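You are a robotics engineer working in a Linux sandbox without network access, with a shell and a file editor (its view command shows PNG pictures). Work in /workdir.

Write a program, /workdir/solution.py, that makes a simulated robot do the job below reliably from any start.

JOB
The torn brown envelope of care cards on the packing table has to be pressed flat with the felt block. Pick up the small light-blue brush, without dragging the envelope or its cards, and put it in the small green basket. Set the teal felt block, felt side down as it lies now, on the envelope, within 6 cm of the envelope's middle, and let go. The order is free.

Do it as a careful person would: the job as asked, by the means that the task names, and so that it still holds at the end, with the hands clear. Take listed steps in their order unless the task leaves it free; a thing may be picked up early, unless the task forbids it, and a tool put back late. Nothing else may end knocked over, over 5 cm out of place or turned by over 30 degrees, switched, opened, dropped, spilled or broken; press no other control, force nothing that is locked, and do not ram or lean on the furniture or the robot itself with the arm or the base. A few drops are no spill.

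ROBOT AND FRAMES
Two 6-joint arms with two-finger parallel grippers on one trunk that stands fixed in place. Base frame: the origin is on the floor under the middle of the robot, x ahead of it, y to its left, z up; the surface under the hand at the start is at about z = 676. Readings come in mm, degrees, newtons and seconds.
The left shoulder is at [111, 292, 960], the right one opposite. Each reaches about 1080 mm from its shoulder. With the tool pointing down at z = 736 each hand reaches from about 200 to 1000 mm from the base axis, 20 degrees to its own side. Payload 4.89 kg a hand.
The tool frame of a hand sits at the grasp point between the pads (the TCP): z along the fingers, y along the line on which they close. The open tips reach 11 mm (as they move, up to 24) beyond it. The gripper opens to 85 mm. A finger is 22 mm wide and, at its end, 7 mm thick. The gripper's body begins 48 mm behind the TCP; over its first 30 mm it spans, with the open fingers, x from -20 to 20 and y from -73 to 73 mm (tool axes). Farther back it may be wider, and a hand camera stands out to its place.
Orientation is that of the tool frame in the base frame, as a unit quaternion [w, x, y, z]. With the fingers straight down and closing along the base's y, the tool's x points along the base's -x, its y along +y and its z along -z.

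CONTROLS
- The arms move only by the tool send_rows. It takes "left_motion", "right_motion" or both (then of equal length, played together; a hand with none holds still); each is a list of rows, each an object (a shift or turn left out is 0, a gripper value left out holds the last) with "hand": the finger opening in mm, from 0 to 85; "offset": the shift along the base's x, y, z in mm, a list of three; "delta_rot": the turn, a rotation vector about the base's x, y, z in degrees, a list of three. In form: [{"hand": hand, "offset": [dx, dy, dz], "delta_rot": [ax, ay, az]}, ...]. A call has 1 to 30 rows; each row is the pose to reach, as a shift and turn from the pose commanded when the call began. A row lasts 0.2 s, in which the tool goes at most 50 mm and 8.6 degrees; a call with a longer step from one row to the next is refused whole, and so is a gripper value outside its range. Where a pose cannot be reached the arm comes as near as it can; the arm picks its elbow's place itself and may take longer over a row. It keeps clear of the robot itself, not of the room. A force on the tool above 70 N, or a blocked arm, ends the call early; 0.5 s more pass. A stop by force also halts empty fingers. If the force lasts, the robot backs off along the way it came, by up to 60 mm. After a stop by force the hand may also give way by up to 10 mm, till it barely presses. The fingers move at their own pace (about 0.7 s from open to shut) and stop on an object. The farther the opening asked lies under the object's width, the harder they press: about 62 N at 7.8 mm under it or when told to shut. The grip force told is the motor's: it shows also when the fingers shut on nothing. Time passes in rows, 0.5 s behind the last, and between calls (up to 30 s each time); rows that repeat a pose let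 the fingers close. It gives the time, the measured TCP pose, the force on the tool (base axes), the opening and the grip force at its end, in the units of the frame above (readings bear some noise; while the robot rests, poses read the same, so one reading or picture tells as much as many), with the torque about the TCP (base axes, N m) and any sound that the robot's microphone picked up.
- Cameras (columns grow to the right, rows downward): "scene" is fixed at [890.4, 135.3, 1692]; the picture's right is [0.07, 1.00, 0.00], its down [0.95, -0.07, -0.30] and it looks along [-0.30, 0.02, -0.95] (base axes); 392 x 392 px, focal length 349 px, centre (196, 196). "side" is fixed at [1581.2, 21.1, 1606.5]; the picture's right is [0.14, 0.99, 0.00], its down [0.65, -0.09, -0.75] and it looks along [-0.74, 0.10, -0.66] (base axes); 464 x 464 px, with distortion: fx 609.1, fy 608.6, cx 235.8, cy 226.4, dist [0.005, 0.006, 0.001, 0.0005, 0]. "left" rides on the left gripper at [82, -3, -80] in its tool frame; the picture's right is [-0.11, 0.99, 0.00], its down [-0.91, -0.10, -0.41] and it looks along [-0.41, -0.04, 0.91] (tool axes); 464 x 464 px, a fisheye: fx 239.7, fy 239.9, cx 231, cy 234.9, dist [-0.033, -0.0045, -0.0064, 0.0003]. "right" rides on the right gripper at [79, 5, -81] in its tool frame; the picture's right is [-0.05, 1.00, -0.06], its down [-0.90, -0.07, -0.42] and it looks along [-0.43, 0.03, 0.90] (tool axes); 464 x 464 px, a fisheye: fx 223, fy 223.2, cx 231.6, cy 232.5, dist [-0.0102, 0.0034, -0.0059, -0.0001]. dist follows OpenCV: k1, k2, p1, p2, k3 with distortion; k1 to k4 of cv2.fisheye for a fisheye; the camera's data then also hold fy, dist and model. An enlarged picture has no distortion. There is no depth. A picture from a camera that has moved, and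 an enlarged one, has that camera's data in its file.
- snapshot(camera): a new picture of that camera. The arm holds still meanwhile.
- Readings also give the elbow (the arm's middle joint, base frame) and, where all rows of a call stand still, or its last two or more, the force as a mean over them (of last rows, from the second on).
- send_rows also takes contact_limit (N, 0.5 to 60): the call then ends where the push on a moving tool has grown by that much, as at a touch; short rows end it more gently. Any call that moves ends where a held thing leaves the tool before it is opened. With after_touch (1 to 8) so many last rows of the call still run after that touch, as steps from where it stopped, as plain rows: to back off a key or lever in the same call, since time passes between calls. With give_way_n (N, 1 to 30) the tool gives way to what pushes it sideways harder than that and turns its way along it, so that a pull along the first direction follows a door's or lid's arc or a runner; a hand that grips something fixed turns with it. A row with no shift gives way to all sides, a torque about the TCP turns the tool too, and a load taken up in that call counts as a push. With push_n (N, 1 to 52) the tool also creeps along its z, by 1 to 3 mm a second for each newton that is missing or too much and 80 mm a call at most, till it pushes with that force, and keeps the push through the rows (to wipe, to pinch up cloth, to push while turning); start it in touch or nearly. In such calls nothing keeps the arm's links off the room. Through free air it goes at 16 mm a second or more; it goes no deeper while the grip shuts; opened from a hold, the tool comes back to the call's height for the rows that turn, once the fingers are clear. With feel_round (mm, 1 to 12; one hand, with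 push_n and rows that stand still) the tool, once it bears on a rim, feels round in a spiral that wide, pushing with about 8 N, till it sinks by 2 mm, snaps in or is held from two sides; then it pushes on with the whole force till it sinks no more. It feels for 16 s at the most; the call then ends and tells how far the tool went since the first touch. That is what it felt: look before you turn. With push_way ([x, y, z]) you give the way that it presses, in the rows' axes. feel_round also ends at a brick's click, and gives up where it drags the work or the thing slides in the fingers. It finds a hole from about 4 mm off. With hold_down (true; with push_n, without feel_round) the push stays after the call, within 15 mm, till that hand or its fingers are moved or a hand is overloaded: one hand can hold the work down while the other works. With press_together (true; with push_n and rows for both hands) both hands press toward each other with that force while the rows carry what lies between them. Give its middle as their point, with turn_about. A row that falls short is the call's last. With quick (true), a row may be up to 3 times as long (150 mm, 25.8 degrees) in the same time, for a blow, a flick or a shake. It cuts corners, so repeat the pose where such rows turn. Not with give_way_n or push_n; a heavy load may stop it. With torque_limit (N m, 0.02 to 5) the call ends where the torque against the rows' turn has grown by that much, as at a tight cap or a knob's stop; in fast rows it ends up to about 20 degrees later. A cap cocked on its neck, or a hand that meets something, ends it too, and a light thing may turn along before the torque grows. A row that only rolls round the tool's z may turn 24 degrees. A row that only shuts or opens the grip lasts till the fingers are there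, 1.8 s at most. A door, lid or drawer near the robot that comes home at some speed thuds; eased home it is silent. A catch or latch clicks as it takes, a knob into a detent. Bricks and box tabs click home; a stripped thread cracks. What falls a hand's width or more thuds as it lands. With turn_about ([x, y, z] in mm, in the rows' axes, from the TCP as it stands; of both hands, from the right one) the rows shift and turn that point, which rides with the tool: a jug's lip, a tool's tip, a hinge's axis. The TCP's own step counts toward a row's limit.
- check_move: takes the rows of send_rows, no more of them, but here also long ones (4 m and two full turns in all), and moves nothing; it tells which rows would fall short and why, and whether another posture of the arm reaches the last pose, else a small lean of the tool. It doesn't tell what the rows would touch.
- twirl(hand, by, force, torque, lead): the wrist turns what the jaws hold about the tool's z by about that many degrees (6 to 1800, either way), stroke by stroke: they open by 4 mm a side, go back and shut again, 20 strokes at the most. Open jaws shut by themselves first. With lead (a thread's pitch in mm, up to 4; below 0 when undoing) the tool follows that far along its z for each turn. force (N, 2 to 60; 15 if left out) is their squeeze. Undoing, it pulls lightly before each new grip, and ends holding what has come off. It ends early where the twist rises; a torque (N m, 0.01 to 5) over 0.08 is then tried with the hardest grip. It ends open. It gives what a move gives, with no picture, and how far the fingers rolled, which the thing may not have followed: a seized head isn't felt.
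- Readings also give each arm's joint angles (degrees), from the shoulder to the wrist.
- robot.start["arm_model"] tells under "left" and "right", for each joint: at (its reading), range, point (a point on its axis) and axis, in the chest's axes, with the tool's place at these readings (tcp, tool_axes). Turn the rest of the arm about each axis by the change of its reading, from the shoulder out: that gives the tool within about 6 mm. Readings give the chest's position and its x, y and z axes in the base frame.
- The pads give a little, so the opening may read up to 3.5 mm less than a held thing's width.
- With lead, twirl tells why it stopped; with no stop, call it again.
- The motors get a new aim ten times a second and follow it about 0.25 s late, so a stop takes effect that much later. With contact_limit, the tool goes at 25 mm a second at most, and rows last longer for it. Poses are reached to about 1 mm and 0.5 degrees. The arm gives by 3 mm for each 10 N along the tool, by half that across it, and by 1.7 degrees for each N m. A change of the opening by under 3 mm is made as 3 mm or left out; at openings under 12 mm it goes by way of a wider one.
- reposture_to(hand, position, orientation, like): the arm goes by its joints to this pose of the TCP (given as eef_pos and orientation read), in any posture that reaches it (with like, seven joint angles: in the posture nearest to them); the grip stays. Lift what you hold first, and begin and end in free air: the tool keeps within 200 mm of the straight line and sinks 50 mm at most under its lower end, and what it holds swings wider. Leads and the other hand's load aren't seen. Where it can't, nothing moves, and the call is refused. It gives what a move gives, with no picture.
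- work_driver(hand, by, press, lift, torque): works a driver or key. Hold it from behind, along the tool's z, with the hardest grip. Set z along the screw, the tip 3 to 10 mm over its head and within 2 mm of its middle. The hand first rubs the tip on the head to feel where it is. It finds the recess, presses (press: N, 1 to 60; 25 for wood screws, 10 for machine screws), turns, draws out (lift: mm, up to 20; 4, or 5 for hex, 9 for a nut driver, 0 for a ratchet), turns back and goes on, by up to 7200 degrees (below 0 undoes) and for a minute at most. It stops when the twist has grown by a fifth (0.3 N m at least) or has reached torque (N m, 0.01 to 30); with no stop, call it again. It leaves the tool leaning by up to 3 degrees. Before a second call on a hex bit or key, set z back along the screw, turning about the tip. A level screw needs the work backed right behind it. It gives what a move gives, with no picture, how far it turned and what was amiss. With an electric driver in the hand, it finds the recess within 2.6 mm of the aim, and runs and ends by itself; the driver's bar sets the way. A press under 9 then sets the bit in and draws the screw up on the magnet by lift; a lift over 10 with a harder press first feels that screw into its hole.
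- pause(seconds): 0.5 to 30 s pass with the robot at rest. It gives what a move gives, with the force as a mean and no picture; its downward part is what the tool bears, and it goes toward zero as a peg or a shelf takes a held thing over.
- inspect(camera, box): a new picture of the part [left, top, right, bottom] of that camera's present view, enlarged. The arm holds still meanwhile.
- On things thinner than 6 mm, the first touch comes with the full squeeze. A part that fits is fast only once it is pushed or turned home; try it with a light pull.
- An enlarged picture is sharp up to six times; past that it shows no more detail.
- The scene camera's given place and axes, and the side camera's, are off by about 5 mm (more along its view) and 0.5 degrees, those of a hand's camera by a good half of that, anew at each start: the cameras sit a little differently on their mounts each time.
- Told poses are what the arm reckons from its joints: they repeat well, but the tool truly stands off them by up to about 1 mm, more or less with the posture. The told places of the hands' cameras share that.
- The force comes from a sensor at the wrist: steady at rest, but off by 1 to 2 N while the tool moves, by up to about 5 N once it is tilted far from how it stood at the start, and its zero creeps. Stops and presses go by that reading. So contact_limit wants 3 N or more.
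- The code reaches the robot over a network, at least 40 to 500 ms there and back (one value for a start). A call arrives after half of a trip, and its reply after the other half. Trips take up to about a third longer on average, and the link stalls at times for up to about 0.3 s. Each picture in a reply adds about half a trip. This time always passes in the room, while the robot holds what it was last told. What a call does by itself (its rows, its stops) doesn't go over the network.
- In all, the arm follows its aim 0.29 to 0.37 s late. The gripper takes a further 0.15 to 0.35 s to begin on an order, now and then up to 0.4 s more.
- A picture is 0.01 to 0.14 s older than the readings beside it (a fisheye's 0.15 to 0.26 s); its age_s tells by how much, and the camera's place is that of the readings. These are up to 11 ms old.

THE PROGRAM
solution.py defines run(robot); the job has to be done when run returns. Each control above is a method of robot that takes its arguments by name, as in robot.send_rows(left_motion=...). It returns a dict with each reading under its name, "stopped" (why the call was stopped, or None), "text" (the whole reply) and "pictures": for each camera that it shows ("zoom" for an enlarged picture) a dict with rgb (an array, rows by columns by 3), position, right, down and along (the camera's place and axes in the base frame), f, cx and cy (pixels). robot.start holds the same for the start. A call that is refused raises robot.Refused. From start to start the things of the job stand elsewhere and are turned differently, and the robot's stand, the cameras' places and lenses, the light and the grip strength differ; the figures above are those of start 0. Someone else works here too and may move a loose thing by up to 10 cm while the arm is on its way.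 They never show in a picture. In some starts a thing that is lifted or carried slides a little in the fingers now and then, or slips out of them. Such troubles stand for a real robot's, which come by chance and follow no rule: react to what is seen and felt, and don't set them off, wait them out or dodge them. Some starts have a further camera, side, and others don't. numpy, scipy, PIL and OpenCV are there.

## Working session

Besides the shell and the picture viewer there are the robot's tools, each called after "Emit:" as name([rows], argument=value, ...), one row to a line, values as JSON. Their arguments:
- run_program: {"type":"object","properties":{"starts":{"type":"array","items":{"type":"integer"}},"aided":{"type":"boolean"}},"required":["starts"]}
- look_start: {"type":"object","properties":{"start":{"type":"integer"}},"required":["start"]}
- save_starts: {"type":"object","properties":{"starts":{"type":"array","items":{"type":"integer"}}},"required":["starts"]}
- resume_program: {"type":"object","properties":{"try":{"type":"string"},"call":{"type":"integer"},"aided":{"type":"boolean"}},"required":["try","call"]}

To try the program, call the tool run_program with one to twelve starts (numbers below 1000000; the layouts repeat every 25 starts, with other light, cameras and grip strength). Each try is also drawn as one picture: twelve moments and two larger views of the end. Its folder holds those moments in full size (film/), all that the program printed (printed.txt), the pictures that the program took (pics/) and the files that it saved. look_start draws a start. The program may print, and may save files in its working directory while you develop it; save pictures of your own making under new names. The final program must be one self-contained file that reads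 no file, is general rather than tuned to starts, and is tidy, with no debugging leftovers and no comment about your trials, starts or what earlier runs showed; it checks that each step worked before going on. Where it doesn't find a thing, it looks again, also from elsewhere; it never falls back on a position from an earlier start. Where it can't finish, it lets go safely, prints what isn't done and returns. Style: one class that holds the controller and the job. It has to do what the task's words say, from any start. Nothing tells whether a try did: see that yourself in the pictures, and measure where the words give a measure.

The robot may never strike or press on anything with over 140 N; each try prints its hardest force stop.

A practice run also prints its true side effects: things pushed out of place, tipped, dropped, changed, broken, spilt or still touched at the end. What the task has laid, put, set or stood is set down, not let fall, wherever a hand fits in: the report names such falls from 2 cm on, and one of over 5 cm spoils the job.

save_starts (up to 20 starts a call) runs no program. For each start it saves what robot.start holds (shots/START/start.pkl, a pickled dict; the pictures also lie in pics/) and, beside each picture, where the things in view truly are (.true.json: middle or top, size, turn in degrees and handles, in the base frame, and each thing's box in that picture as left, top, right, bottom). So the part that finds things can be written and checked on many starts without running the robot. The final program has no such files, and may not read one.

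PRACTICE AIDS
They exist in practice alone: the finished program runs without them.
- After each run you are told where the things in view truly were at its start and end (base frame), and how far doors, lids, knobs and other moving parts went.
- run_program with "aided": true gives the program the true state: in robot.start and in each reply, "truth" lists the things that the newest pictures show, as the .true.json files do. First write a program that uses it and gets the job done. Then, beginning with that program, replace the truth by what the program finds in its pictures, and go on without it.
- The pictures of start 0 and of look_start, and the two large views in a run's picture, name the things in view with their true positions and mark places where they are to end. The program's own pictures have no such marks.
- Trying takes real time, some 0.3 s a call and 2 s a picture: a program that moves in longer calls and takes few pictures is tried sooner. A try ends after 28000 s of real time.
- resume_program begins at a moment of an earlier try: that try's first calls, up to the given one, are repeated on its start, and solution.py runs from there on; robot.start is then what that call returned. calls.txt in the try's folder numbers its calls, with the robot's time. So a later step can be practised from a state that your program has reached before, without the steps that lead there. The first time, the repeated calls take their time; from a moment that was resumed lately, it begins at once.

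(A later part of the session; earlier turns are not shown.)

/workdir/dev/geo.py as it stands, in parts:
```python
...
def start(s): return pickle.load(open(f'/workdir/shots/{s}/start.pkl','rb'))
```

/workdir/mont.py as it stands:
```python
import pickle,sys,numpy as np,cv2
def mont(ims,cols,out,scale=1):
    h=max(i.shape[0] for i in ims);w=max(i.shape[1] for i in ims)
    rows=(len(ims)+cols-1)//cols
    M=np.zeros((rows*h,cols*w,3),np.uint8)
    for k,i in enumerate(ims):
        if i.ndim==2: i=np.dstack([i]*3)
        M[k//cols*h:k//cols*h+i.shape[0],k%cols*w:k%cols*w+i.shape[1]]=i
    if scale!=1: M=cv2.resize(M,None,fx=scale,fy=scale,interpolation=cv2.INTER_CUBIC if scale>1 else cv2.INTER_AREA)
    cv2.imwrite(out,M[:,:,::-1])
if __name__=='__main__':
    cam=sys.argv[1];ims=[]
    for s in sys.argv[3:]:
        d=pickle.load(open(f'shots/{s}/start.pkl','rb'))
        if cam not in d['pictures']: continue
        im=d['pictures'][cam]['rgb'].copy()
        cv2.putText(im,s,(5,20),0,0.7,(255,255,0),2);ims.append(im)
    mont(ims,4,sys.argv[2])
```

```bash
cd /workdir; cat > dev/aided.py <<'E'
import itertools, pickle
from types import SimpleNamespace as NS
import cv2
import numpy as np
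from scipy.spatial import cKDTree
from scipy.spatial.transform import Rotation
UP = np.array([0., 0., 1.]); HANDS = ('left', 'right')
def turn(axis, deg): return Rotation.from_rotvec(np.radians(deg) * np.asarray(axis, float)).as_matrix()
def wrap(a, period=360): return (a + period / 2) % period - period / 2
def tool_frame(yaw, lean=0):
    return turn(UP, yaw) @ turn([0, 1, 0], -lean) @ np.diag([-1., 1., -1.])
def tip_reach(w): return 24.2 - 57.15 * (1 - np.sqrt(1 - (w / 114.3 - .092) ** 2))

class Job:
    def __init__(s, robot):
        s.robot = robot; s.now = dict(robot.start); s.T = {}; s.n = 0
        s.note(robot.start)
        s.arms = {h: s.measure_arm(h) for h in HANDS}
    def note(s, r):
        for t in r.get('truth') or []:
            if 'top' not in t: s.T[t['name']] = t
    def measure_arm(s, hand):
        m = s.robot.start['arm_model'][hand]
        pt, ax = np.array(m['point']), np.array(m['axis']); x, _, a = np.array(m['tool_axes'])
        n = ax[1]; flat = lambda v: np.linalg.norm(v - (v @ n) * n)
        u = np.cross(a, n); u /= np.linalg.norm(u)
        d5 = (pt[6] - pt[5]) @ u
        sign = np.sign(ax[6] @ a)
        p, R = s.pose(hand)
        return NS(base=pt[0] + s.now['chest position'], upper=flat(pt[3] - pt[1]), fore=flat(pt[4] - pt[3]), side=(pt[5] - pt[0]) @ n, wrist=d5,
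                  tool=(m['tcp'] - pt[5] - d5 * u) @ a, sign=sign, zero=m['at'][6] - sign * np.degrees(np.arctan2(np.cross(u, x) @ a, u @ x)),
                  camera=R.T @ (s.robot.start['pictures'][hand]['position'] - p))
    def posture(s, hand, p, R):
        A = s.arms[hand]; a = R[:, 2]; w = p - A.tool * a - A.base
        az = np.arctan2(w[1], w[0]) - np.arcsin(np.clip(A.side / np.hypot(w[0], w[1]), -1, 1))
        n = np.array([-np.sin(az), np.cos(az), 0]); u = np.cross(a, n); u /= np.linalg.norm(u)
        v = w - A.wrist * u - A.side * n; D = np.linalg.norm(v)
        roll = wrap(A.zero + A.sign * np.degrees(np.arctan2(np.cross(u, R[:, 0]) @ a, u @ R[:, 0])))
        slack = A.upper + A.fore - D
        return NS(slack=slack, roll=roll, ok=slack > 4 and D > 230 and abs(roll) < 168)
    def pose(s, hand):
        w, x, y, z = s.now[hand + '_orientation']
        return np.array(s.now[hand + '_eef_pos'], float), Rotation.from_quat([x, y, z, w]).as_matrix()
    def way(s, hand, p0, R0, p1, R1, step=35):
        q = Rotation.from_matrix(R1 @ R0.T).as_quat(); yaw = wrap(2 * np.degrees(np.arctan2(q[2], q[3])))
        droll = s.posture(hand, p1, R1).roll - s.posture(hand, p0, R0).roll
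        yaw += 360 * round((-s.arms[hand].sign * droll - yaw) / 360)
        rest = Rotation.from_matrix(turn(UP, -yaw) @ R1 @ R0.T).as_rotvec()
        n = int(max(np.linalg.norm(p1 - p0) / step, (abs(yaw) + np.degrees(np.linalg.norm(rest))) / 8)) + 1
        f = np.cumsum([.3, .65] + [1] * (n - 1) + [.65, .3]); f /= f[-1]
        return [(p0 + t * (p1 - p0), turn(UP, t * yaw) @ Rotation.from_rotvec(t * rest).as_matrix() @ R0) for t in f]
    def move(s, hand, p, R=None, grip=None, step=35, **kw):
        p0, R0 = s.pose(hand); R = R0 if R is None else R
        way = s.way(hand, p0, R0, p, R, step)
        for i in range(0, len(way), 30):
            rows = [{'offset': (q - p0).tolist(), 'delta_rot': Rotation.from_matrix(Q @ R0.T).as_rotvec(degrees=True).tolist()} for q, Q in way[i:i + 30]]
            if grip is not None: rows[0]['hand'] = float(grip)
            r = s.send(hand, rows, **kw)
            if r['stopped']: break
            p0, R0 = way[i:i + 30][-1]
        P = s.posture(hand, *s.pose(hand))
        print('   err', np.round(s.pose(hand)[0] - p, 1), 'slack %.0f roll %.0f' % (P.slack, P.roll), s.now[hand + '_joint angles'])
        return r['stopped']
    def send(s, hand, rows, **kw):
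        r = s.robot.send_rows(**{hand + '_motion': rows}, **kw); s.now.update(r)
        extra = [l for l in r['text'].split('\n') if not l.startswith(('left_', 'right_', 'chest', 't:', 'left joints', 'right joints'))]
        print(r['t'], hand, r[hand + '_eef_pos'], 'F', r[hand + '_ft_force'], 'w', r[hand + '_grip_width'], r[hand + '_grasp_force'], r['stopped'], extra)
        return r
    def grip(s, hand, w): return s.send(hand, [{'hand': float(w)}, {}, {}])
    def look(s, cam, tag):
        r = s.robot.snapshot(camera=cam); s.note(r); s.n += 1
        pickle.dump(dict(pic=r['pictures'][cam], cam=cam, tag=tag, truth=dict(s.T), now={k: v for k, v in s.now.items() if k != 'pictures'}, table=s.table), open(f'look{s.n:02d}_{tag}.pkl', 'wb'))
        print('look', tag, {k[-6:]: (v['centre'], v.get('yaw'), v.get('tilt')) for k, v in s.T.items() if k[-5:] in ('brush', 'block', 'asket', 'elope')})
    def park(s, hand):
        p, R = s.pose(hand)
        s.move(hand, np.array([480, 330 if hand == 'left' else -330, s.table + 400]), tool_frame(0), grip=85)
    def run(s):
        B, K, E, Q = 'small blue brush', 'small green basket', 'torn brown envelope', 'teal felt block'
        s.table = s.T[K]['foot_top_z'][0]
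        hand = 'left' if s.T[B]['centre'][1] > 5 else 'right'; other = HANDS[hand == 'left']
        s.park(other)
        e = np.array(s.T[E]['centre'])
        s.move(hand, np.array([600, e[1] - 30, s.table + 300]), tool_frame(0)); s.look(hand, 'survey')
        s.move(hand, np.array([e[0] - 190, e[1] - 110, s.table + 130]), tool_frame(0), grip=0); s.look(hand, 'spot')
        s.move(hand, np.array([e[0] - 190, e[1] - 110, s.table + 60]))
        s.move(hand, np.array([e[0] - 190, e[1] - 110, s.table + 0]), step=2.3, contact_limit=4)
        r = s.robot.pause(seconds=.5); s.now.update(r)
        print('TOUCH', s.pose(hand)[0][2] - s.table, s.now[hand + '_ft_force'], s.now[hand + '_grip_width'])
        s.move(hand, s.pose(hand)[0] + 150 * UP)
        def plan_brush():
            b = s.T[B]; L, D, _ = b['size']; yaw = b['yaw']; d = turn(UP, yaw)[:, 0]
            head = np.array(b['centre']) - d * (L - D) / 2; head[2] = s.table + 1 + .36 * D
            best = None
            for flip, tw, lean in itertools.product((0, 180), range(-30, 31, 10), range(-45, 46, 5)):
                R = tool_frame(yaw + flip + tw, lean); c, sn = np.cos(np.radians(lean)), abs(np.sin(np.radians(lean)))
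                past = (head[2] - s.table - 4.5 - 11 * sn) / c
                p = head + R[:, 2] * (past - tip_reach(D))
                P = [s.posture(hand, p + h * UP, R) for h in (0, 90)]
                if not all(x.ok for x in P): continue
                cost = abs(lean) + .5 * abs(tw) + 15 * (flip == 0) + max(0, 30 - min(x.slack for x in P)) * .8
                if best is None or cost < best[0]: best = (cost, p, R, (flip, tw, lean, past))
            print('plan', best[0], best[3]); return best[1], best[2], D
        p, R, D = plan_brush()
        s.move(hand, s.pose(hand)[0], R, grip=85)
        s.look(hand, 'env0')
        s.move(hand, p + 90 * UP, R); s.look(hand, 'brush')
        p, R, D = plan_brush()
        s.move(hand, p + 45 * UP, R, grip=D + 24); s.look(hand, 'brush2')
        s.move(hand, p, R, step=5, contact_limit=5); s.look(hand, 'brush3')
        s.grip(hand, 0)
        b = s.T[B]; c0 = np.array(b['centre']); y0 = b['yaw']; p, R = s.pose(hand)
        s.move(hand, p + 25 * UP, step=6); s.look(hand, 'held')
        s.move(hand, p + 90 * UP)
        def plan_put():
            k = s.T[K]; o = []
            for flip in (0, 180):
                Z = turn(UP, k['yaw'] + flip - y0); c = np.array([*k['centre'][:2], c0[2] + 4])
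                q, Rq = c + Z @ (p - c0), Z @ R; P = s.posture(hand, q, Rq)
                o.append((abs(P.roll) + 1000 * (not P.ok), q, Rq))
            return min(o, key=lambda x: x[0])[1:]
        q, Rq = plan_put()
        s.move(hand, q + 90 * UP, Rq); s.look(hand, 'basket')
        q, Rq = plan_put()
        s.move(hand, q + 70 * UP, Rq)
        s.move(hand, q + 8 * UP, Rq, step=5, contact_limit=5)
        s.move(hand, q - 8 * UP, Rq, step=1.2, contact_limit=3.5)
        s.look(hand, 'down')
        s.grip(hand, D + 14)
        s.move(hand, s.pose(hand)[0] + 120 * UP, step=20); s.grip(hand, 85); s.look(hand, 'inbasket')
        def plan_block():
            b = s.T[Q]; c = np.array(b['centre']); e = np.array(s.T[E]['centre']); best = None
            for h, flip, lean in itertools.product(HANDS, (0, 180), range(-30, 31, 10)):
                R = tool_frame(b['yaw'] + flip, lean); cs, sn = np.cos(np.radians(lean)), abs(np.sin(np.radians(lean)))
                p = c + R[:, 2] * ((c[2] - s.table - 8 - 11 * sn) / cs - 22.4)
                if not all(s.posture(h, p + z * UP, R).ok for z in (0, 90)): continue
                for yaw, back in itertools.product(range(0, 360, 20), (0, 12, 24)):
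                    Z = turn(UP, yaw); t = e - s.arms[h].base; t[2] = 0; t = e - back * t / np.linalg.norm(t); t[2] = c[2] + 3
                    q = t + Z @ (p - c); P = [s.posture(h, q + z * UP, Z @ R) for z in (0, 90)]
                    if not all(x.ok for x in P): continue
                    cost = abs(lean) + back + 30 * (h != hand) + .03 * abs(P[0].roll - s.posture(h, p, R).roll) + max(0, 30 - min(x.slack for x in P)) * .8 + max(0, lean)
                    if best is None or cost < best[0]: best = (cost, h, p, R, q, Z @ R, (flip, lean, yaw, back))
            print('plan', best[0], best[1], best[-1]); return best[1:-1]
        s.look('scene', 'mid')
        h, p, R, q, Rq = plan_block()
        if h != hand: s.park(hand); hand = h
        else: s.move(hand, s.pose(hand)[0] + 40 * UP)
        s.move(hand, p + 130 * UP, R); s.look(hand, 'block')
        h, p, R, q, Rq = plan_block()
        s.move(hand, p + 50 * UP, R, grip=70); s.look(hand, 'block2')
        s.move(hand, p, R, step=5, contact_limit=5); s.look(hand, 'block3')
        s.grip(hand, 0)
        s.move(hand, p + 90 * UP, step=20); s.look(hand, 'heldblock')
        s.move(hand, q + 90 * UP, Rq); s.look(hand, 'env')
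        s.move(hand, q + 14 * UP, Rq, step=20)
        s.move(hand, q - 8 * UP, Rq, step=1.2, contact_limit=4)
        s.grip(hand, 62)
        s.move(hand, q + 90 * UP, step=20); s.grip(hand, 85); s.look(hand, 'done')
        s.park(hand); s.look('scene', 'end')
def run(robot): Job(robot).run()
E
cp dev/aided.py solution.py
```

```text
(no output)
```

Emit:
run_program(starts=[0,3], aided=true)

```text
start 0: the program ran to its end; ended at 97 s after 52 calls; force stops 0; side effects: none; picture: runs/004_start0/film.png
truly, at the start (base frame, mm): small blue brush middle [940.0, 124.0, 694.0], turned 21.0 degrees; small green basket top [594.0, -55.0, 680.0], turned 92.0 degrees; teal felt block middle [494.0, 358.0, 692.0], turned -68.0 degrees; torn brown envelope middle [890.0, 172.0, 678.0]; bare quilted pillow middle [712.0, 546.0, 722.0]; small green basket middle [594.0, -55.0, 703.0], turned 92.0 degrees
truly, at the end (base frame, mm): small blue brush middle [594.0, -56.0, 698.0], turned 92.0 degrees; small green basket top [594.0, -55.0, 680.0], turned 92.0 degrees; teal felt block middle [891.0, 172.0, 694.0], turned -88.0 degrees; torn brown envelope middle [890.0, 172.0, 677.0]; lint roller middle [428.0, -507.0, 698.0], turned 32.0 degrees; clear tape roll middle [644.0, -490.0, 698.0], turned 60.0 degrees
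truly, parts that move: tape roller turns from 0 (shut) to 360 (open) degrees: -0 at the start, -0 to -0 on the way, -0 at the end; tape drum turns from 0 (shut) to 360 (open) degrees: -0 at the start, -0 to -0 on the way, -0 at the end
-0.3] slack 500 roll -78 [-9.8, 30.4, 0.0, 134.5, 165.0, 89.9, -77.6]
look block3 {' brush': ([594.0, -56.0, 698.0], 92.0, 1), ' block': ([494.0, 358.0, 692.0], -68.0, 0), 'velope': ([890.0, 172.0, 678.0], None, None), 'basket': ([594.0, -55.0, 703.0], 92.0, 0)}
72.7 left [493.9, 358.0, 706.2] F [-0.4, 0.2, 1.1] w 34.1 61.8 None []
75.0 left [493.5, 358.2, 796.0] F [0.3, -0.1, -1.1] w 34.1 62.2 None []
   err [-0.5  0.2 -0.4] slack 491 roll -78 [-9.8, 14.9, 0.0, 133.1, 148.1, 89.9, -77.6]
look heldblock {' brush': ([594.0, -56.0, 698.0], 92.0, 1), ' block': ([494.0, 358.0, 782.0], -68.0, 0), 'velope': ([890.0, 172.0, 678.0], None, None), 'basket': ([594.0, -55.0, 703.0], 92.0, 0)}
79.4 left [889.9, 172.1, 799.6] F [0.5, 0.3, -0.2] w 34.1 62.1 None []
   err [-0.1  0.1  0.2] slack 56 roll -80 [7.7, 63.4, 0.0, 42.7, 105.8, 90.0, -80.1]
look env {' brush': ([594.0, -56.0, 698.0], 92.0, 1), ' block': ([890.0, 172.0, 786.0], -88.0, 0), 'velope': ([890.0, 172.0, 678.0], None, None), 'basket': ([594.0, -55.0, 703.0], 92.0, 0)}
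81.7 left [889.9, 172.3, 723.4] F [0.5, -0.4, 0.0] w 34.1 61.8 None []
   err [-0.1  0.3  0. ] slack 60 roll -80 [7.7, 68.3, 0.0, 44.3, 112.4, 90.0, -80.3]
86.2 left [890.4, 172.1, 708.2] F [0.7, -0.7, 1.6] w 34.1 62.0 stopped in row 19 (left hand): the force on the tool changed by as much as was asked; the commanded pose now lies on the row's line, as far along as the tool got ["stopped in row 19 (left hand): the force on the tool changed by as much as was asked; the commanded pose now lies on the row's line, as far along as the tool got"]
   err [0.4 0.1 6.8] slack 61 roll -80 [7.7, 69.4, 0.0, 44.6, 114.0, 89.8, -80.4]
88.0 left [890.4, 172.1, 708.2] F [1.0, -0.6, 1.0] w 62.5 0.0 None []
90.3 left [889.9, 171.8, 798.5] F [0.2, -0.6, -0.1] w 62.5 0.0 None []
   err [-0.1 -0.2 -0.9] slack 57 roll -80 [7.7, 63.2, 0.0, 43.1, 106.4, 89.8, -80.3]
92.3 left [889.9, 171.8, 798.7] F [0.2, -0.5, -0.1] w 85.1 0.0 None []
look done {' brush': ([594.0, -56.0, 698.0], 92.0, 1), ' block': ([891.0, 172.0, 694.0], -88.0, 1), 'velope': ([890.0, 172.0, 677.0], None, None), 'basket': ([594.0, -55.0, 703.0], 92.0, 0)}
96.8 left [480.4, 329.7, 1076.1] F [0.5, -0.3, 0.3] w 85.1 0.0 None []
   err [ 0.4 -0.3  0.1] slack 345 roll -6 [-6.1, -10.8, 0.0, 109.5, 98.8, 90.0, -6.2]
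look end {' brush': ([594.0, -56.0, 698.0], 92.0, 1), ' block': ([891.0, 172.0, 694.0], -88.0, 1), 'velope': ([890.0, 172.0, 677.0], None, None), 'basket': ([594.0, -55.0, 703.0], 92.0, 0)}

start 3: the program ran to its end; ended at 113 s after 60 calls; force stops 0; side effects: none; picture: runs/004_start3/film.png
truly, at the start (base frame, mm): small blue brush middle [1049.0, 39.0, 695.0], turned 17.0 degrees; small green basket top [694.0, -112.0, 684.0], turned 87.0 degrees; teal felt block middle [594.0, 102.0, 696.0], turned 93.0 degrees; torn brown envelope middle [1003.0, 90.0, 681.0]; bare quilted pillow middle [854.0, 474.0, 725.0]; small green basket middle [694.0, -112.0, 706.0], turned 87.0 degrees; lint roller middle [473.0, -562.0, 704.0], turned 70.0 degrees
truly, at the end (base frame, mm): small blue brush middle [1049.0, 40.0, 695.0], turned 16.0 degrees; small green basket top [694.0, -112.0, 684.0], turned 87.0 degrees; teal felt block middle [1003.0, 89.0, 699.0], turned 132.0 degrees; torn brown envelope middle [1003.0, 90.0, 681.0]; lint roller middle [473.0, -562.0, 704.0], turned 70.0 degrees
truly, parts that move: tape roller turns from 0 (shut) to 360 (open) degrees: -0 at the start, -0 to -0 on the way, -0 at the end; tape drum turns from 0 (shut) to 360 (open) degrees: -0 at the start, -0 to -0 on the way, -0 at the end
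0.1] slack 372 roll 100 [5.8, 42.6, 0.0, 114.1, 162.2, 60.5, 100.2]
look block3 {' brush': ([1049.0, 39.0, 695.0], 17.0, 1), ' block': ([594.0, 102.0, 696.0], 93.0, 0), 'velope': ([1003.0, 90.0, 681.0], None, None), 'basket': ([694.0, -112.0, 706.0], 87.0, 0)}
88.4 left [593.4, 111.5, 712.0] F [0.9, -0.1, 0.2] w 35.6 83.0 None []
90.8 left [593.0, 111.7, 802.0] F [0.7, 0.3, -1.1] w 35.6 83.0 None []
   err [-0.5  0.5  0.1] slack 373 roll 100 [5.7, 31.0, 0.0, 114.4, 150.8, 60.4, 100.1]
look heldblock {' brush': ([1049.0, 39.0, 695.0], 17.0, 1), ' block': ([594.0, 102.0, 786.0], 93.0, 0), 'velope': ([1003.0, 90.0, 681.0], None, None), 'basket': ([694.0, -112.0, 706.0], 87.0, 0)}
94.7 left [997.4, 97.1, 803.8] F [-0.2, -0.7, -0.6] w 35.6 83.1 None []
   err [ 0.7  0.4 -1.1] slack 33 roll 143 [6.5, 73.5, 0.0, 32.5, 129.9, 70.6, 143.3]
look env {' brush': ([1049.0, 39.0, 695.0], 17.0, 1), ' block': ([1004.0, 90.0, 788.0], 132.0, 1), 'velope': ([1003.0, 90.0, 681.0], None, None), 'basket': ([694.0, -112.0, 706.0], 87.0, 0)}
97.0 left [996.8, 95.9, 729.9] F [0.9, -0.3, -0.1] w 35.6 83.8 None []
   err [ 0.1 -0.8  1. ] slack 30 roll 144 [6.8, 79.4, 0.0, 31.4, 134.6, 71.4, 143.8]
101.5 left [996.2, 96.5, 714.2] F [0.5, -0.5, 1.5] w 35.6 83.6 stopped in row 19 (left hand): the force on the tool changed by as much as was asked; the commanded pose now lies on the row's line, as far along as the tool got ["stopped in row 19 (left hand): the force on the tool changed by as much as was asked; the commanded pose now lies on the row's line, as far along as the tool got"]
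   err [-0.5 -0.2  7.3] slack 30 roll 144 [6.7, 80.7, 0.0, 31.0, 135.5, 71.4, 143.8]
103.4 left [996.2, 96.5, 714.2] F [0.6, -0.5, 0.4] w 61.9 0.1 None []
105.8 left [997.0, 96.4, 804.5] F [0.5, -0.5, 0.0] w 61.9 0.0 None []
   err [ 0.3 -0.3 -0.4] slack 32 roll 144 [6.7, 73.4, 0.0, 32.5, 129.8, 71.4, 143.8]
107.5 left [997.0, 96.5, 804.5] F [0.6, -0.5, -0.2] w 85.1 0.0 None []
look done {' brush': ([1049.0, 40.0, 695.0], 16.0, 1), ' block': ([1003.0, 89.0, 699.0], 132.0, 2), 'velope': ([1003.0, 90.0, 681.0], None, None), 'basket': ([694.0, -112.0, 706.0], 87.0, 0)}
113.2 left [480.0, 330.4, 1079.1] F [0.0, 0.1, -0.4] w 85.1 0.1 None []
   err [0.  0.4 0.1] slack 343 roll -6 [-6.0, -10.9, 0.0, 109.2, 98.5, 90.2, -5.9]
look end {' brush': ([1049.0, 40.0, 695.0], 16.0, 1), ' block': ([1003.0, 89.0, 699.0], 132.0, 2), 'velope': ([1003.0, 90.0, 681.0], None, None), 'basket': ([694.0, -112.0, 706.0], 87.0, 0)}
```

```bash
cd /workdir; cut -c1-170 runs/004_start3/printed.txt | grep -v '^look' | sed -n 1,48p; grep -A14 TOUCH runs/004_start0/printed.txt | grep -e TOUCH -e plan;  grep -A1 'look brush3' runs/004_start0/printed.txt | cut -c1-100; cat > dev/ml.py <<'E'
import sys,pickle,cv2
sys.path.insert(0,'/workdir')
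from mont import mont
ims=[]
for f in sys.argv[3:]:
    im=pickle.load(open(f,'rb'))['pic']['rgb'].copy();cv2.putText(im,f.split('/')[-2]+' '+f.split('/')[-1][:-4],(3,14),0,0.5,(255,255,0),1);ims.append(im)
mont(ims,int(sys.argv[1]),'/workdir/pics/a.png',float(sys.argv[2]))
E
ls runs/004_start3; python3 dev/ml.py 5 0.75 runs/004_start3/look0[1-9]*.pkl runs/004_start0/look{04,07,08,12,15,16}*.pkl
```

```text
2.3 right [480.4, -330.0, 1079.2] F [0.5, 0.5, -0.2] w 85.1 0.0 None []
   err [0.4 0.  0.2] slack 342 roll -6 [-6.1, -10.8, 0.0, 109.0, 98.3, 89.9, -6.1]
5.2 left [600.0, 59.9, 978.9] F [0.4, 0.2, 0.1] w 85.1 0.1 None []
   err [ 0.  -0.1 -0.1] slack 222 roll 22 [21.8, 22.9, 0.0, 86.6, 109.5, 90.0, 21.8]
8.7 left [813.1, -20.3, 809.2] F [-0.5, -0.2, 0.0] w 0.0 46.1 None []
   err [ 0.1 -0.3  0.2] slack 48 roll 21 [21.5, 64.1, 0.0, 39.8, 103.7, 90.0, 21.5]
10.8 left [813.1, -19.3, 738.9] F [-0.2, 0.0, 0.3] w 0.0 45.5 None []
   err [ 0.1  0.7 -0.1] slack 54 roll 21 [21.4, 68.3, 0.0, 42.1, 110.1, 90.0, 21.4]
15.5 left [813.0, -19.8, 703.2] F [-0.4, -0.4, 0.6] w 0.0 45.3 stopped in row 20 (left hand): the force on the tool changed by as much as was asked; the commanded pose no
   err [ 0.   0.2 24.2] slack 54 roll 21 [21.4, 70.9, 0.0, 42.1, 112.9, 90.0, 21.4]
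TOUCH 24.200000000000045 [-0.2, -0.2, 0.2] 0.0
18.9 left [812.7, -19.9, 853.3] F [0.2, 0.1, -0.5] w 0.0 44.7 None []
   err [-0.4 -0.1  0.1] slack 43 roll 21 [21.5, 62.0, 0.0, 37.3, 99.2, 90.0, 21.5]
plan 61.39611105082649 (180, -10, -40, np.float64(1.7092171416544104))
21.5 left [811.3, -19.0, 852.7] F [-0.3, -0.1, -0.2] w 85.1 0.0 None ['left hand out of reach, approached as far as the arm can: row 9 (row 9: joint 3 at its end (1 is at
   err [-1.4  0.9 -0.6] slack 0 roll -23 [22.6, 79.0, 0.0, 1.3, 70.8, 94.0, -23.1]
22.8 left [812.3, -17.5, 851.9] F [-0.3, -0.2, -0.1] w 85.1 0.0 None ['left hand out of reach, approached as far as the arm can: row 2 (row 2: joint 3 at its end (1 is at
   err [-188.2  -44.2   53.6] slack 0 roll -25 [22.6, 78.0, 0.0, 3.4, 72.1, 94.4, -25.3]
plan 61.39611105082649 (180, -10, -40, np.float64(1.7092171416544104))
24.3 left [813.4, -15.8, 849.8] F [-0.5, -0.3, -0.3] w 57.2 0.0 None ['left hand out of reach, approached as far as the arm can: row 2 (row 2: joint 3 at its end (1 is at
   err [-187.1  -42.5   96.5] slack 0 roll -27 [22.6, 78.8, 0.0, 2.3, 71.6, 95.0, -26.9]
25.9 left [815.5, -14.4, 846.7] F [-0.7, 0.1, 0.0] w 57.2 0.1 None ['left hand out of reach, approached as far as the arm can: row 3 (row 3: joint 3 at its end (1 is at t
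30.8 left [891.9, 3.2, 789.2] F [-1.2, -1.1, 0.1] w 57.2 0.0 None []
   err [-108.6  -23.5   80.9] slack 22 roll -80 [22.7, 74.2, 0.0, 26.6, 109.7, 106.9, -79.9]
33.3 left [891.8, 3.2, 789.4] F [-1.0, -1.0, 0.1] w 0.0 69.1 None []
35.6 left [892.1, 3.2, 814.8] F [-0.4, -0.4, -0.4] w 0.0 68.9 None []
   err [0.3 0.  0.4] slack 20 roll -80 [22.7, 72.9, 0.0, 25.5, 107.2, 106.9, -79.9]
37.5 left [891.3, 3.1, 879.5] F [-0.7, -0.6, -0.2] w 0.0 69.5 None []
   err [-0.5 -0.1  0.1] slack 13 roll -80 [22.7, 70.8, 0.0, 20.3, 99.9, 106.9, -79.9]
39.3 left [874.3, 7.6, 879.3] F [-0.6, -0.6, 0.0] w 0.0 69.1 None ['left hand out of reach, approached as far as the arm can: row 5 (row 5: joint 3 at its end (1 is at th
40.2 left [869.8, 9.6, 877.9] F [-0.8, -0.7, -0.2] w 0.0 69.1 None ['left hand out of reach, approached as far as the arm can: row 1 (row 1: joint 3 at its end (1 is at t
   err [155.7 -38.4  -5.5] slack 1 roll -52 [23.4, 79.1, 0.0, 1.3, 81.1, 109.0, -52.0]
41.8 left [861.3, 12.8, 877.2] F [-0.8, -0.4, -0.2] w 0.0 69.8 None ['left hand out of reach, approached as far as the arm can: row 3 (row 3: joint 3 at its end (1 is at 
42.9 left [856.4, 14.8, 876.7] F [-1.0, -0.5, -0.2] w 0.0 69.3 None []
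   err [142.3 -33.2  13.3] slack 0 roll -39 [23.3, 78.4, 0.0, 2.0, 77.7, 108.6, -38.9]
44.3 left [850.5, 17.1, 874.1] F [-0.6, -0.5, 0.0] w 0.0 69.3 None ['left hand out of reach, approached as far as the arm can: row 3 (row 3: joint 3 at its end (1 is at t
45.4 left [844.5, 19.4, 871.2] F [-0.3, -0.1, -0.1] w 0.0 69.8 None ['left hand out of reach, approached as far as the arm can: row 2 (row 2: joint 3 at its end (1 is at 
   err [130.4 -28.6  69.8] slack 0 roll -27 [23.1, 78.7, 0.0, 1.3, 74.2, 107.5, -26.5]
48.0 left [835.7, 21.9, 866.8] F [-0.9, -0.4, -0.1] w 0.0 69.0 None ['left hand out of reach, approached as far as the arm can: row 9 (row 9: joint 3 at its end (1 is at 
50.9 left [823.9, 25.6, 860.3] F [-0.6, -0.2, 0.0] w 0.0 69.9 None ['left hand out of reach, approached as far as the arm can: row 11 (row 11: joint 3 at its end (1 is at
57.6 left [794.4, 32.6, 840.7] F [-0.2, 0.4, -0.3] w 0.0 69.5 None []
64.4 left [765.6, 38.5, 821.5] F [0.2, 0.4, -0.2] w 0.0 69.1 None []
68.3 left [751.4, 41.7, 812.5] F [0.2, 0.7, -0.1] w 0.0 68.8 None []
   err [37.3 -6.3 27.1] slack 101 roll 97 [14.7, 54.2, 0.0, 57.8, 101.7, 76.7, 97.3]
70.4 left [751.0, 41.6, 812.5] F [0.5, 0.4, 0.0] w 47.2 0.1 None []
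73.2 left [751.0, 41.4, 932.4] F [0.1, 0.4, -0.8] w 47.2 0.1 None []
   err [ 0.  -0.2 -0.1] slack 75 roll 97 [14.8, 48.9, 0.0, 49.6, 88.2, 76.7, 97.3]
75.3 left [750.8, 41.4, 932.5] F [0.1, 0.3, -0.9] w 85.1 0.0 None []
TOUCH 23.700000000000045 [0.2, -0.3, 0.6] 0.0
plan 2.350614654373385 (180, 0, 0, np.float64(10.539999999999964))
plan 2.350614654373385 (180, 0, 0, np.float64(10.539999999999964))
look brush3 {' brush': ([940.0, 124.0, 694.0], 21.0, 1), ' block': ([494.0, 358.0, 692.0], -68.0, 0)
35.1 left [900.2, 109.1, 703.4] F [0.5, -0.3, 0.5] w 38.5 54.0 None []
calls.txt
film
film.png
look01_survey.pkl
look02_spot.pkl
look03_env0.pkl
look04_brush.pkl
look05_brush2.pkl
look06_brush3.pkl
look07_held.pkl
look08_basket.pkl
look09_down.pkl
look10_inbasket.pkl
look11_mid.pkl
look12_block.pkl
look13_block2.pkl
look14_block3.pkl
look15_heldblock.pkl
look16_env.pkl
look17_done.pkl
look18_end.pkl
pics
printed.txt
solution.py
```

View /workdir/pics/a.png

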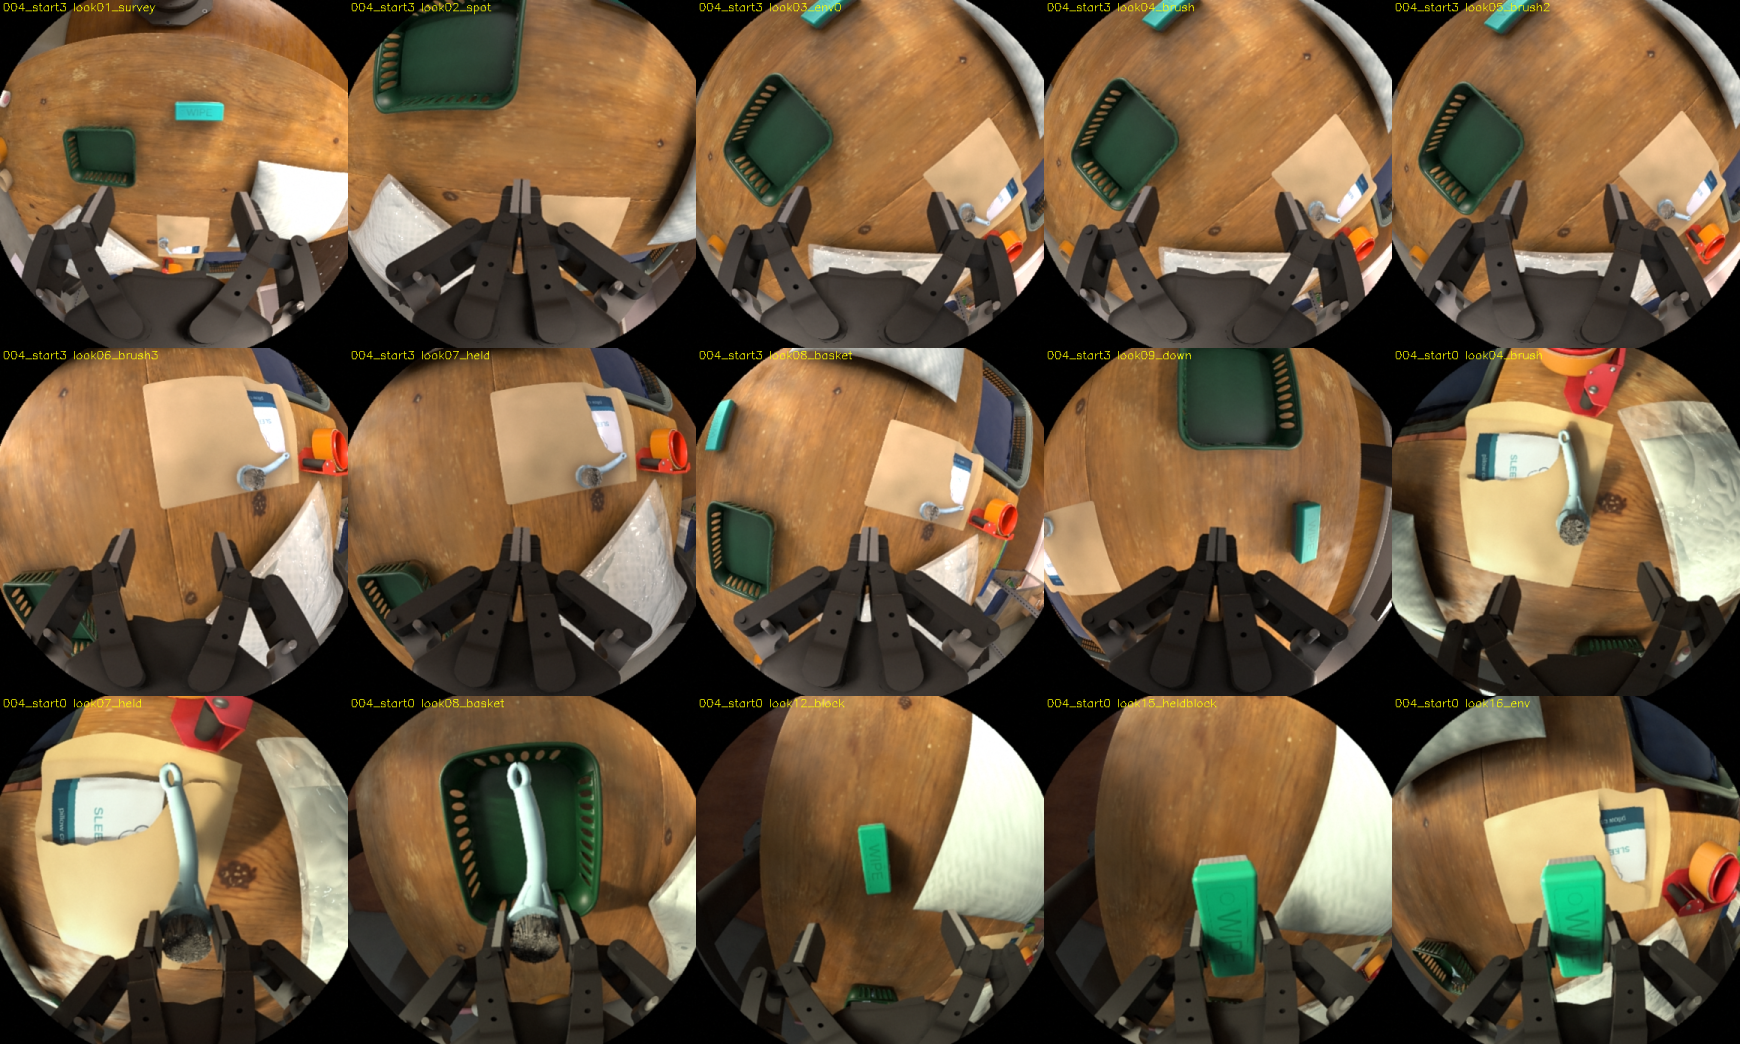

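```bash
cd /workdir; python3 - <<'E'
t=open('dev/aided.py').read()
t=t.replace("return NS(slack=slack,","return NS(az=az, out=np.hypot(v[0], v[1]), slack=slack,")
a=t.index("        n = int(max(np.linalg.norm(p1 - p0)");b=t.index("    def move(")
t=t[:a]+'''        A = s.arms[hand]; P0, P1 = s.posture(hand, p0, R0), s.posture(hand, p1, R1)
        def at(t):
            R = turn(UP, t * yaw) @ Rotation.from_rotvec(t * rest).as_matrix() @ R0
            e, n, _ = turn(UP, np.degrees(P0.az + t * (P1.az - P0.az))).T
            u = np.cross(R[:, 2], n); u /= np.linalg.norm(u)
            p = A.base + (P0.out + t * (P1.out - P0.out)) * e + A.side * n + A.wrist * u + A.tool * R[:, 2]
            p[2] = p0[2] + t * (p1[2] - p0[2])
            return p, R
        length = 12 * np.linalg.norm(np.diff([at(t)[0] for t in np.linspace(0, 1, 13)], axis=0), axis=1).max()
        n = int(max(length / step, (abs(yaw) + np.degrees(np.linalg.norm(rest))) / 8)) + 1
        f = np.cumsum([.3, .65] + [1] * (n - 1) + [.65, .3]); f /= f[-1]
        return [at(t) for t in f]
'''+t[b:]
t=t.replace("class Job:","import builtins\ndef print(*a): builtins.print(*a, file=open('log.txt','a'))\nclass Job:")
t=t.replace("s.move(hand, s.pose(hand)[0], R, grip=85)","s.move(hand, p + [-90, 30, 170], R, grip=85)")
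t=t.replace("r['stopped'], extra)","[x[:150] for x in extra])")
open('dev/aided.py','w').write(t)
E
cp dev/aided.py solution.py
```

```text
(no output)
```

Emit:
run_program(starts=[3,1,2,4,5,6,7,8,9,10,11,12], aided=true)

```text
start 3: the program ran to its end; ended at 101 s after 53 calls; force stops 0; side effects: none; picture: runs/005_start3/film.png
truly, at the start (base frame, mm): small blue brush middle [1049.0, 39.0, 695.0], turned 17.0 degrees; small green basket top [694.0, -112.0, 684.0], turned 87.0 degrees; teal felt block middle [594.0, 102.0, 696.0], turned 93.0 degrees; torn brown envelope middle [1003.0, 90.0, 681.0]; bare quilted pillow middle [854.0, 474.0, 725.0]; small green basket middle [694.0, -112.0, 706.0], turned 87.0 degrees; lint roller middle [473.0, -562.0, 704.0], turned 70.0 degrees
truly, at the end (base frame, mm): small blue brush middle [698.0, -112.0, 699.0], turned -94.0 degrees; small green basket top [694.0, -112.0, 684.0], turned 88.0 degrees; teal felt block middle [1002.0, 90.0, 699.0], turned 132.0 degrees; torn brown envelope middle [1003.0, 90.0, 681.0]; lint roller middle [473.0, -562.0, 704.0], turned 70.0 degrees
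truly, parts that move: tape roller turns from 0 (shut) to 360 (open) degrees: -0 at the start, -0 to -0 on the way, -0 at the end; tape drum turns from 0 (shut) to 360 (open) degrees: -0 at the start, -0 to -0 on the way, -0 at the end

start 1: the program ran to its end; ended at 97 s after 52 calls; force stops 0; side effects: none; picture: runs/005_start1/film.png
truly, at the start (base frame, mm): small blue brush middle [956.0, 74.0, 714.0], turned 18.0 degrees; small green basket top [592.0, -90.0, 701.0], turned 89.0 degrees; teal felt block middle [478.0, 375.0, 713.0], turned -80.0 degrees; torn brown envelope middle [907.0, 126.0, 698.0]; small green basket middle [592.0, -90.0, 725.0], turned 89.0 degrees; bare quilted pillow middle [744.0, 519.0, 744.0]
truly, at the end (base frame, mm): small blue brush middle [592.0, -90.0, 718.0], turned 90.0 degrees; small green basket top [592.0, -90.0, 701.0], turned 89.0 degrees; teal felt block middle [907.0, 125.0, 716.0], turned -100.0 degrees; torn brown envelope middle [907.0, 126.0, 698.0]; lint roller middle [373.0, -524.0, 723.0], turned 47.0 degrees
truly, parts that move: tape roller turns from 0 (shut) to 360 (open) degrees: -0 at the start, -0 to -0 on the way, -0 at the end; tape drum turns from 0 (shut) to 360 (open) degrees: -0 at the start, -0 to -0 on the way, -0 at the end

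start 2: the program ran to its end; ended at 97 s after 52 calls; force stops 0; side effects: none; picture: runs/005_start2/film.png
truly, at the start (base frame, mm): small blue brush middle [954.0, 106.0, 714.0], turned 23.0 degrees; small green basket top [603.0, -85.0, 701.0], turned 93.0 degrees; teal felt block middle [450.0, 72.0, 713.0], turned 0.0 degrees; torn brown envelope middle [902.0, 154.0, 698.0]; small green basket middle [603.0, -85.0, 724.0], turned 93.0 degrees; bare quilted pillow middle [710.0, 533.0, 744.0]; lint roller middle [467.0, -481.0, 722.0], turned 72.0 degrees
truly, at the end (base frame, mm): small blue brush middle [603.0, -85.0, 718.0], turned 93.0 degrees; small green basket top [603.0, -85.0, 701.0], turned 93.0 degrees; teal felt block middle [901.0, 154.0, 716.0], turned 20.0 degrees; torn brown envelope middle [902.0, 154.0, 697.0]; lint roller middle [467.0, -481.0, 722.0], turned 72.0 degrees
truly, parts that move: tape roller turns from 0 (shut) to 360 (open) degrees: -0 at the start, -0 to -0 on the way, 0 at the end; tape drum turns from 0 (shut) to 360 (open) degrees: -0 at the start, -0 to -0 on the way, 0 at the end

start 4: the program ran to its end; ended at 103 s after 52 calls; force stops 0; side effects: none; picture: runs/005_start4/film.png
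truly, at the start (base frame, mm): small blue brush middle [996.0, 84.0, 784.0], turned 22.0 degrees; small green basket top [612.0, -122.0, 770.0], turned 93.0 degrees; teal felt block middle [484.0, 207.0, 782.0], turned -111.0 degrees; torn brown envelope middle [940.0, 137.0, 767.0]; small green basket middle [612.0, -122.0, 796.0], turned 93.0 degrees; bare quilted pillow middle [733.0, 553.0, 817.0]
truly, at the end (base frame, mm): small blue brush middle [610.0, -123.0, 788.0], turned 96.0 degrees; small green basket top [612.0, -122.0, 770.0], turned 93.0 degrees; teal felt block middle [941.0, 135.0, 787.0], turned -31.0 degrees; torn brown envelope middle [940.0, 137.0, 766.0]; lint roller middle [398.0, -574.0, 792.0], turned 95.0 degrees
truly, parts that move: tape roller turns from 0 (shut) to 360 (open) degrees: 0 at the start, 0 to 0 on the way, -0 at the end; tape drum turns from 0 (shut) to 360 (open) degrees: 0 at the start, 0 to 0 on the way, 0 at the end

start 5: the program ran to its end; ended at 110 s after 53 calls; force stops 0; side effects: brush was dropped, not set down; small blue brush was let fall 7 cm into its place; picture: runs/005_start5/film.png
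truly, at the start (base frame, mm): small blue brush middle [968.0, -70.0, 719.0], turned 19.0 degrees; small green basket top [602.0, -237.0, 705.0], turned 89.0 degrees; teal felt block middle [755.0, 73.0, 719.0], turned -44.0 degrees; torn brown envelope middle [919.0, -18.0, 702.0]; small green basket middle [602.0, -237.0, 729.0], turned 89.0 degrees; bare quilted pillow middle [754.0, 377.0, 748.0]
truly, at the end (base frame, mm): small blue brush middle [603.0, -454.0, 718.0], turned -94.0 degrees; small green basket top [604.0, -214.0, 705.0], turned 94.0 degrees; teal felt block middle [918.0, -16.0, 721.0], turned -2.0 degrees; torn brown envelope middle [915.0, -20.0, 702.0]; small green basket middle [604.0, -214.0, 729.0], turned 94.0 degrees; bare quilted pillow middle [754.0, 377.0, 748.0]
truly, parts that move: tape roller turns from 0 (shut) to 360 (open) degrees: 0 at the start, 0 to 0 on the way, 0 at the end; tape drum turns from 0 (shut) to 360 (open) degrees: 0 at the start, 0 to 0 on the way, 0 at the end

start 6: the program ran to its end; ended at 111 s after 52 calls; force stops 0; side effects: none; picture: runs/005_start6/film.png
truly, at the start (base frame, mm): small blue brush middle [921.0, 74.0, 772.0], turned 23.0 degrees; small green basket top [544.0, -131.0, 758.0], turned 93.0 degrees; teal felt block middle [584.0, 200.0, 772.0], turned 111.0 degrees; torn brown envelope middle [864.0, 125.0, 755.0]; bare quilted pillow middle [659.0, 533.0, 804.0]; small green basket middle [544.0, -131.0, 782.0], turned 93.0 degrees
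truly, at the end (base frame, mm): small blue brush middle [895.0, 71.0, 772.0], turned 18.0 degrees; small green basket top [542.0, -131.0, 758.0], turned 92.0 degrees; teal felt block middle [869.0, 124.0, 776.0], turned 111.0 degrees; torn brown envelope middle [864.0, 125.0, 754.0]; small green basket middle [542.0, -131.0, 782.0], turned 92.0 degrees; bare quilted pillow middle [659.0, 533.0, 804.0]
truly, parts that move: tape roller turns from 0 (shut) to 360 (open) degrees: 0 at the start, 0 to 0 on the way, 0 at the end; tape drum turns from 0 (shut) to 360 (open) degrees: 0 at the start, 0 to 0 on the way, 0 at the end

start 7: the program ran to its end; ended at 97 s after 52 calls; force stops 0; side effects: block lies mostly off the cloth; picture: runs/005_start7/film.png
truly, at the start (base frame, mm): small blue brush middle [972.0, -28.0, 757.0], turned 14.0 degrees; small green basket top [569.0, -172.0, 743.0], turned 84.0 degrees; teal felt block middle [701.0, 14.0, 757.0], turned 92.0 degrees; torn brown envelope middle [925.0, 31.0, 740.0]; small green basket middle [569.0, -172.0, 769.0], turned 84.0 degrees; lint roller middle [322.0, -575.0, 766.0], turned 73.0 degrees
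truly, at the end (base frame, mm): small blue brush middle [570.0, -172.0, 761.0], turned -96.0 degrees; small green basket top [568.0, -173.0, 743.0], turned 84.0 degrees; teal felt block middle [726.0, 26.0, 757.0], turned 85.0 degrees; torn brown envelope middle [916.0, 41.0, 741.0]; small green basket middle [568.0, -173.0, 769.0], turned 84.0 degrees; lint roller middle [322.0, -575.0, 766.0], turned 73.0 degrees
truly, parts that move: tape roller turns from 0 (shut) to 360 (open) degrees: 0 at the start, 0 to 0 on the way, 0 at the end; tape drum turns from 0 (shut) to 360 (open) degrees: 0 at the start, 0 to 0 on the way, 0 at the end

start 8: the program ran to its end; ended at 114 s after 52 calls; force stops 0; side effects: none; picture: runs/005_start8/film.png
truly, at the start (base frame, mm): small blue brush middle [873.0, 6.0, 715.0], turned 16.0 degrees; small green basket top [507.0, -144.0, 702.0], turned 87.0 degrees; teal felt block middle [437.0, 255.0, 714.0], turned 35.0 degrees; torn brown envelope middle [828.0, 59.0, 700.0]; small green basket middle [507.0, -144.0, 726.0], turned 87.0 degrees; bare quilted pillow middle [681.0, 454.0, 745.0]; quilted pillow middle [947.0, -361.0, 748.0]
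truly, at the end (base frame, mm): small blue brush middle [481.0, -150.0, 719.0], turned 90.0 degrees; small green basket top [507.0, -145.0, 702.0], turned 87.0 degrees; teal felt block middle [828.0, 59.0, 717.0], turned 15.0 degrees; torn brown envelope middle [828.0, 59.0, 699.0]; bare quilted pillow middle [681.0, 454.0, 745.0]; small green basket middle [507.0, -145.0, 726.0], turned 87.0 degrees; lint roller middle [346.0, -561.0, 723.0], turned 106.0 degrees
truly, parts that move: tape roller turns from 0 (shut) to 360 (open) degrees: -0 at the start, -0 to -0 on the way, -0 at the end; tape drum turns from 0 (shut) to 360 (open) degrees: -0 at the start, -0 to -0 on the way, -0 at the end

start 9: the program ran to its end; ended at 96 s after 52 calls; force stops 0; side effects: none; picture: runs/005_start9/film.png
truly, at the start (base frame, mm): small blue brush middle [957.0, -8.0, 791.0], turned 21.0 degrees; small green basket top [565.0, -207.0, 775.0], turned 91.0 degrees; teal felt block middle [644.0, 33.0, 788.0], turned -83.0 degrees; torn brown envelope middle [901.0, 46.0, 772.0]; small green basket middle [565.0, -207.0, 801.0], turned 91.0 degrees
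truly, at the end (base frame, mm): small blue brush middle [566.0, -207.0, 796.0], turned 91.0 degrees; small green basket top [565.0, -207.0, 775.0], turned 91.0 degrees; teal felt block middle [901.0, 46.0, 792.0], turned -143.0 degrees; torn brown envelope middle [902.0, 46.0, 772.0]; small green basket middle [565.0, -207.0, 801.0], turned 91.0 degrees; bare quilted pillow middle [703.0, 471.0, 824.0]
truly, parts that move: tape roller turns from 0 (shut) to 360 (open) degrees: -0 at the start, -0 to -0 on the way, -0 at the end; tape drum turns from 0 (shut) to 360 (open) degrees: -0 at the start, -0 to -0 on the way, -0 at the end

start 10: the program ran to its end; ended at 96 s after 52 calls; force stops 0; side effects: none; picture: runs/005_start10/film.png
truly, at the start (base frame, mm): small blue brush middle [945.0, 7.0, 701.0], turned 23.0 degrees; small green basket top [596.0, -184.0, 687.0], turned 93.0 degrees; teal felt block middle [449.0, 233.0, 700.0], turned 93.0 degrees; torn brown envelope middle [893.0, 55.0, 685.0]; small green basket middle [596.0, -184.0, 710.0], turned 93.0 degrees; bare quilted pillow middle [701.0, 433.0, 730.0]; lint roller middle [467.0, -606.0, 708.0], turned 84.0 degrees
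truly, at the end (base frame, mm): small blue brush middle [600.0, -185.0, 705.0], turned 89.0 degrees; small green basket top [596.0, -184.0, 687.0], turned 93.0 degrees; teal felt block middle [893.0, 55.0, 704.0], turned 94.0 degrees; torn brown envelope middle [893.0, 55.0, 684.0]; small green basket middle [596.0, -184.0, 710.0], turned 93.0 degrees; bare quilted pillow middle [701.0, 433.0, 730.0]; lint roller middle [467.0, -606.0, 708.0], turned 84.0 degrees
truly, parts that move: tape roller turns from 0 (shut) to 360 (open) degrees: -0 at the start, -0 to -0 on the way, -0 at the end; tape drum turns from 0 (shut) to 360 (open) degrees: -0 at the start, -0 to -0 on the way, -0 at the end

start 11: the program ran to its end; ended at 106 s after 52 calls; force stops 0; side effects: none; picture: runs/005_start11/film.png
truly, at the start (base frame, mm): small blue brush middle [896.0, 33.0, 765.0], turned 20.0 degrees; small green basket top [509.0, -155.0, 752.0], turned 90.0 degrees; teal felt block middle [464.0, 4.0, 766.0], turned -143.0 degrees; torn brown envelope middle [843.0, 87.0, 749.0]; small green basket middle [509.0, -155.0, 776.0], turned 90.0 degrees; quilted pillow middle [1002.0, -359.0, 802.0]; bare quilted pillow middle [655.0, 506.0, 799.0]
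truly, at the end (base frame, mm): small blue brush middle [509.0, -154.0, 769.0], turned 90.0 degrees; small green basket top [509.0, -155.0, 752.0], turned 90.0 degrees; teal felt block middle [843.0, 87.0, 769.0], turned -123.0 degrees; torn brown envelope middle [843.0, 87.0, 748.0]; small green basket middle [509.0, -155.0, 776.0], turned 90.0 degrees; bare quilted pillow middle [655.0, 506.0, 799.0]
truly, parts that move: tape roller turns from 0 (shut) to 360 (open) degrees: 0 at the start, 0 to 0 on the way, 0 at the end; tape drum turns from 0 (shut) to 360 (open) degrees: 0 at the start, 0 to 0 on the way, 0 at the end

start 12: the program ran to its end; ended at 93 s after 52 calls; force stops 0; side effects: none; picture: runs/005_start12/film.png
truly, at the start (base frame, mm): small blue brush middle [926.0, 235.0, 788.0], turned 26.0 degrees; small green basket top [556.0, 0.0, 773.0], turned 97.0 degrees; teal felt block middle [683.0, 369.0, 788.0], turned 81.0 degrees; torn brown envelope middle [866.0, 283.0, 770.0]; small green basket middle [556.0, 0.0, 798.0], turned 97.0 degrees; bare quilted pillow middle [629.0, 686.0, 821.0]
truly, at the end (base frame, mm): small blue brush middle [556.0, 0.0, 793.0], turned 97.0 degrees; small green basket top [556.0, 0.0, 773.0], turned 97.0 degrees; teal felt block middle [866.0, 283.0, 790.0], turned 81.0 degrees; torn brown envelope middle [866.0, 283.0, 769.0]; lint roller middle [457.0, -525.0, 793.0], turned 144.0 degrees
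truly, parts that move: tape roller turns from 0 (shut) to 360 (open) degrees: 0 at the start, 0 to 0 on the way, 0 at the end; tape drum turns from 0 (shut) to 360 (open) degrees: 0 at the start, 0 to 0 on the way, 0 at the end
```

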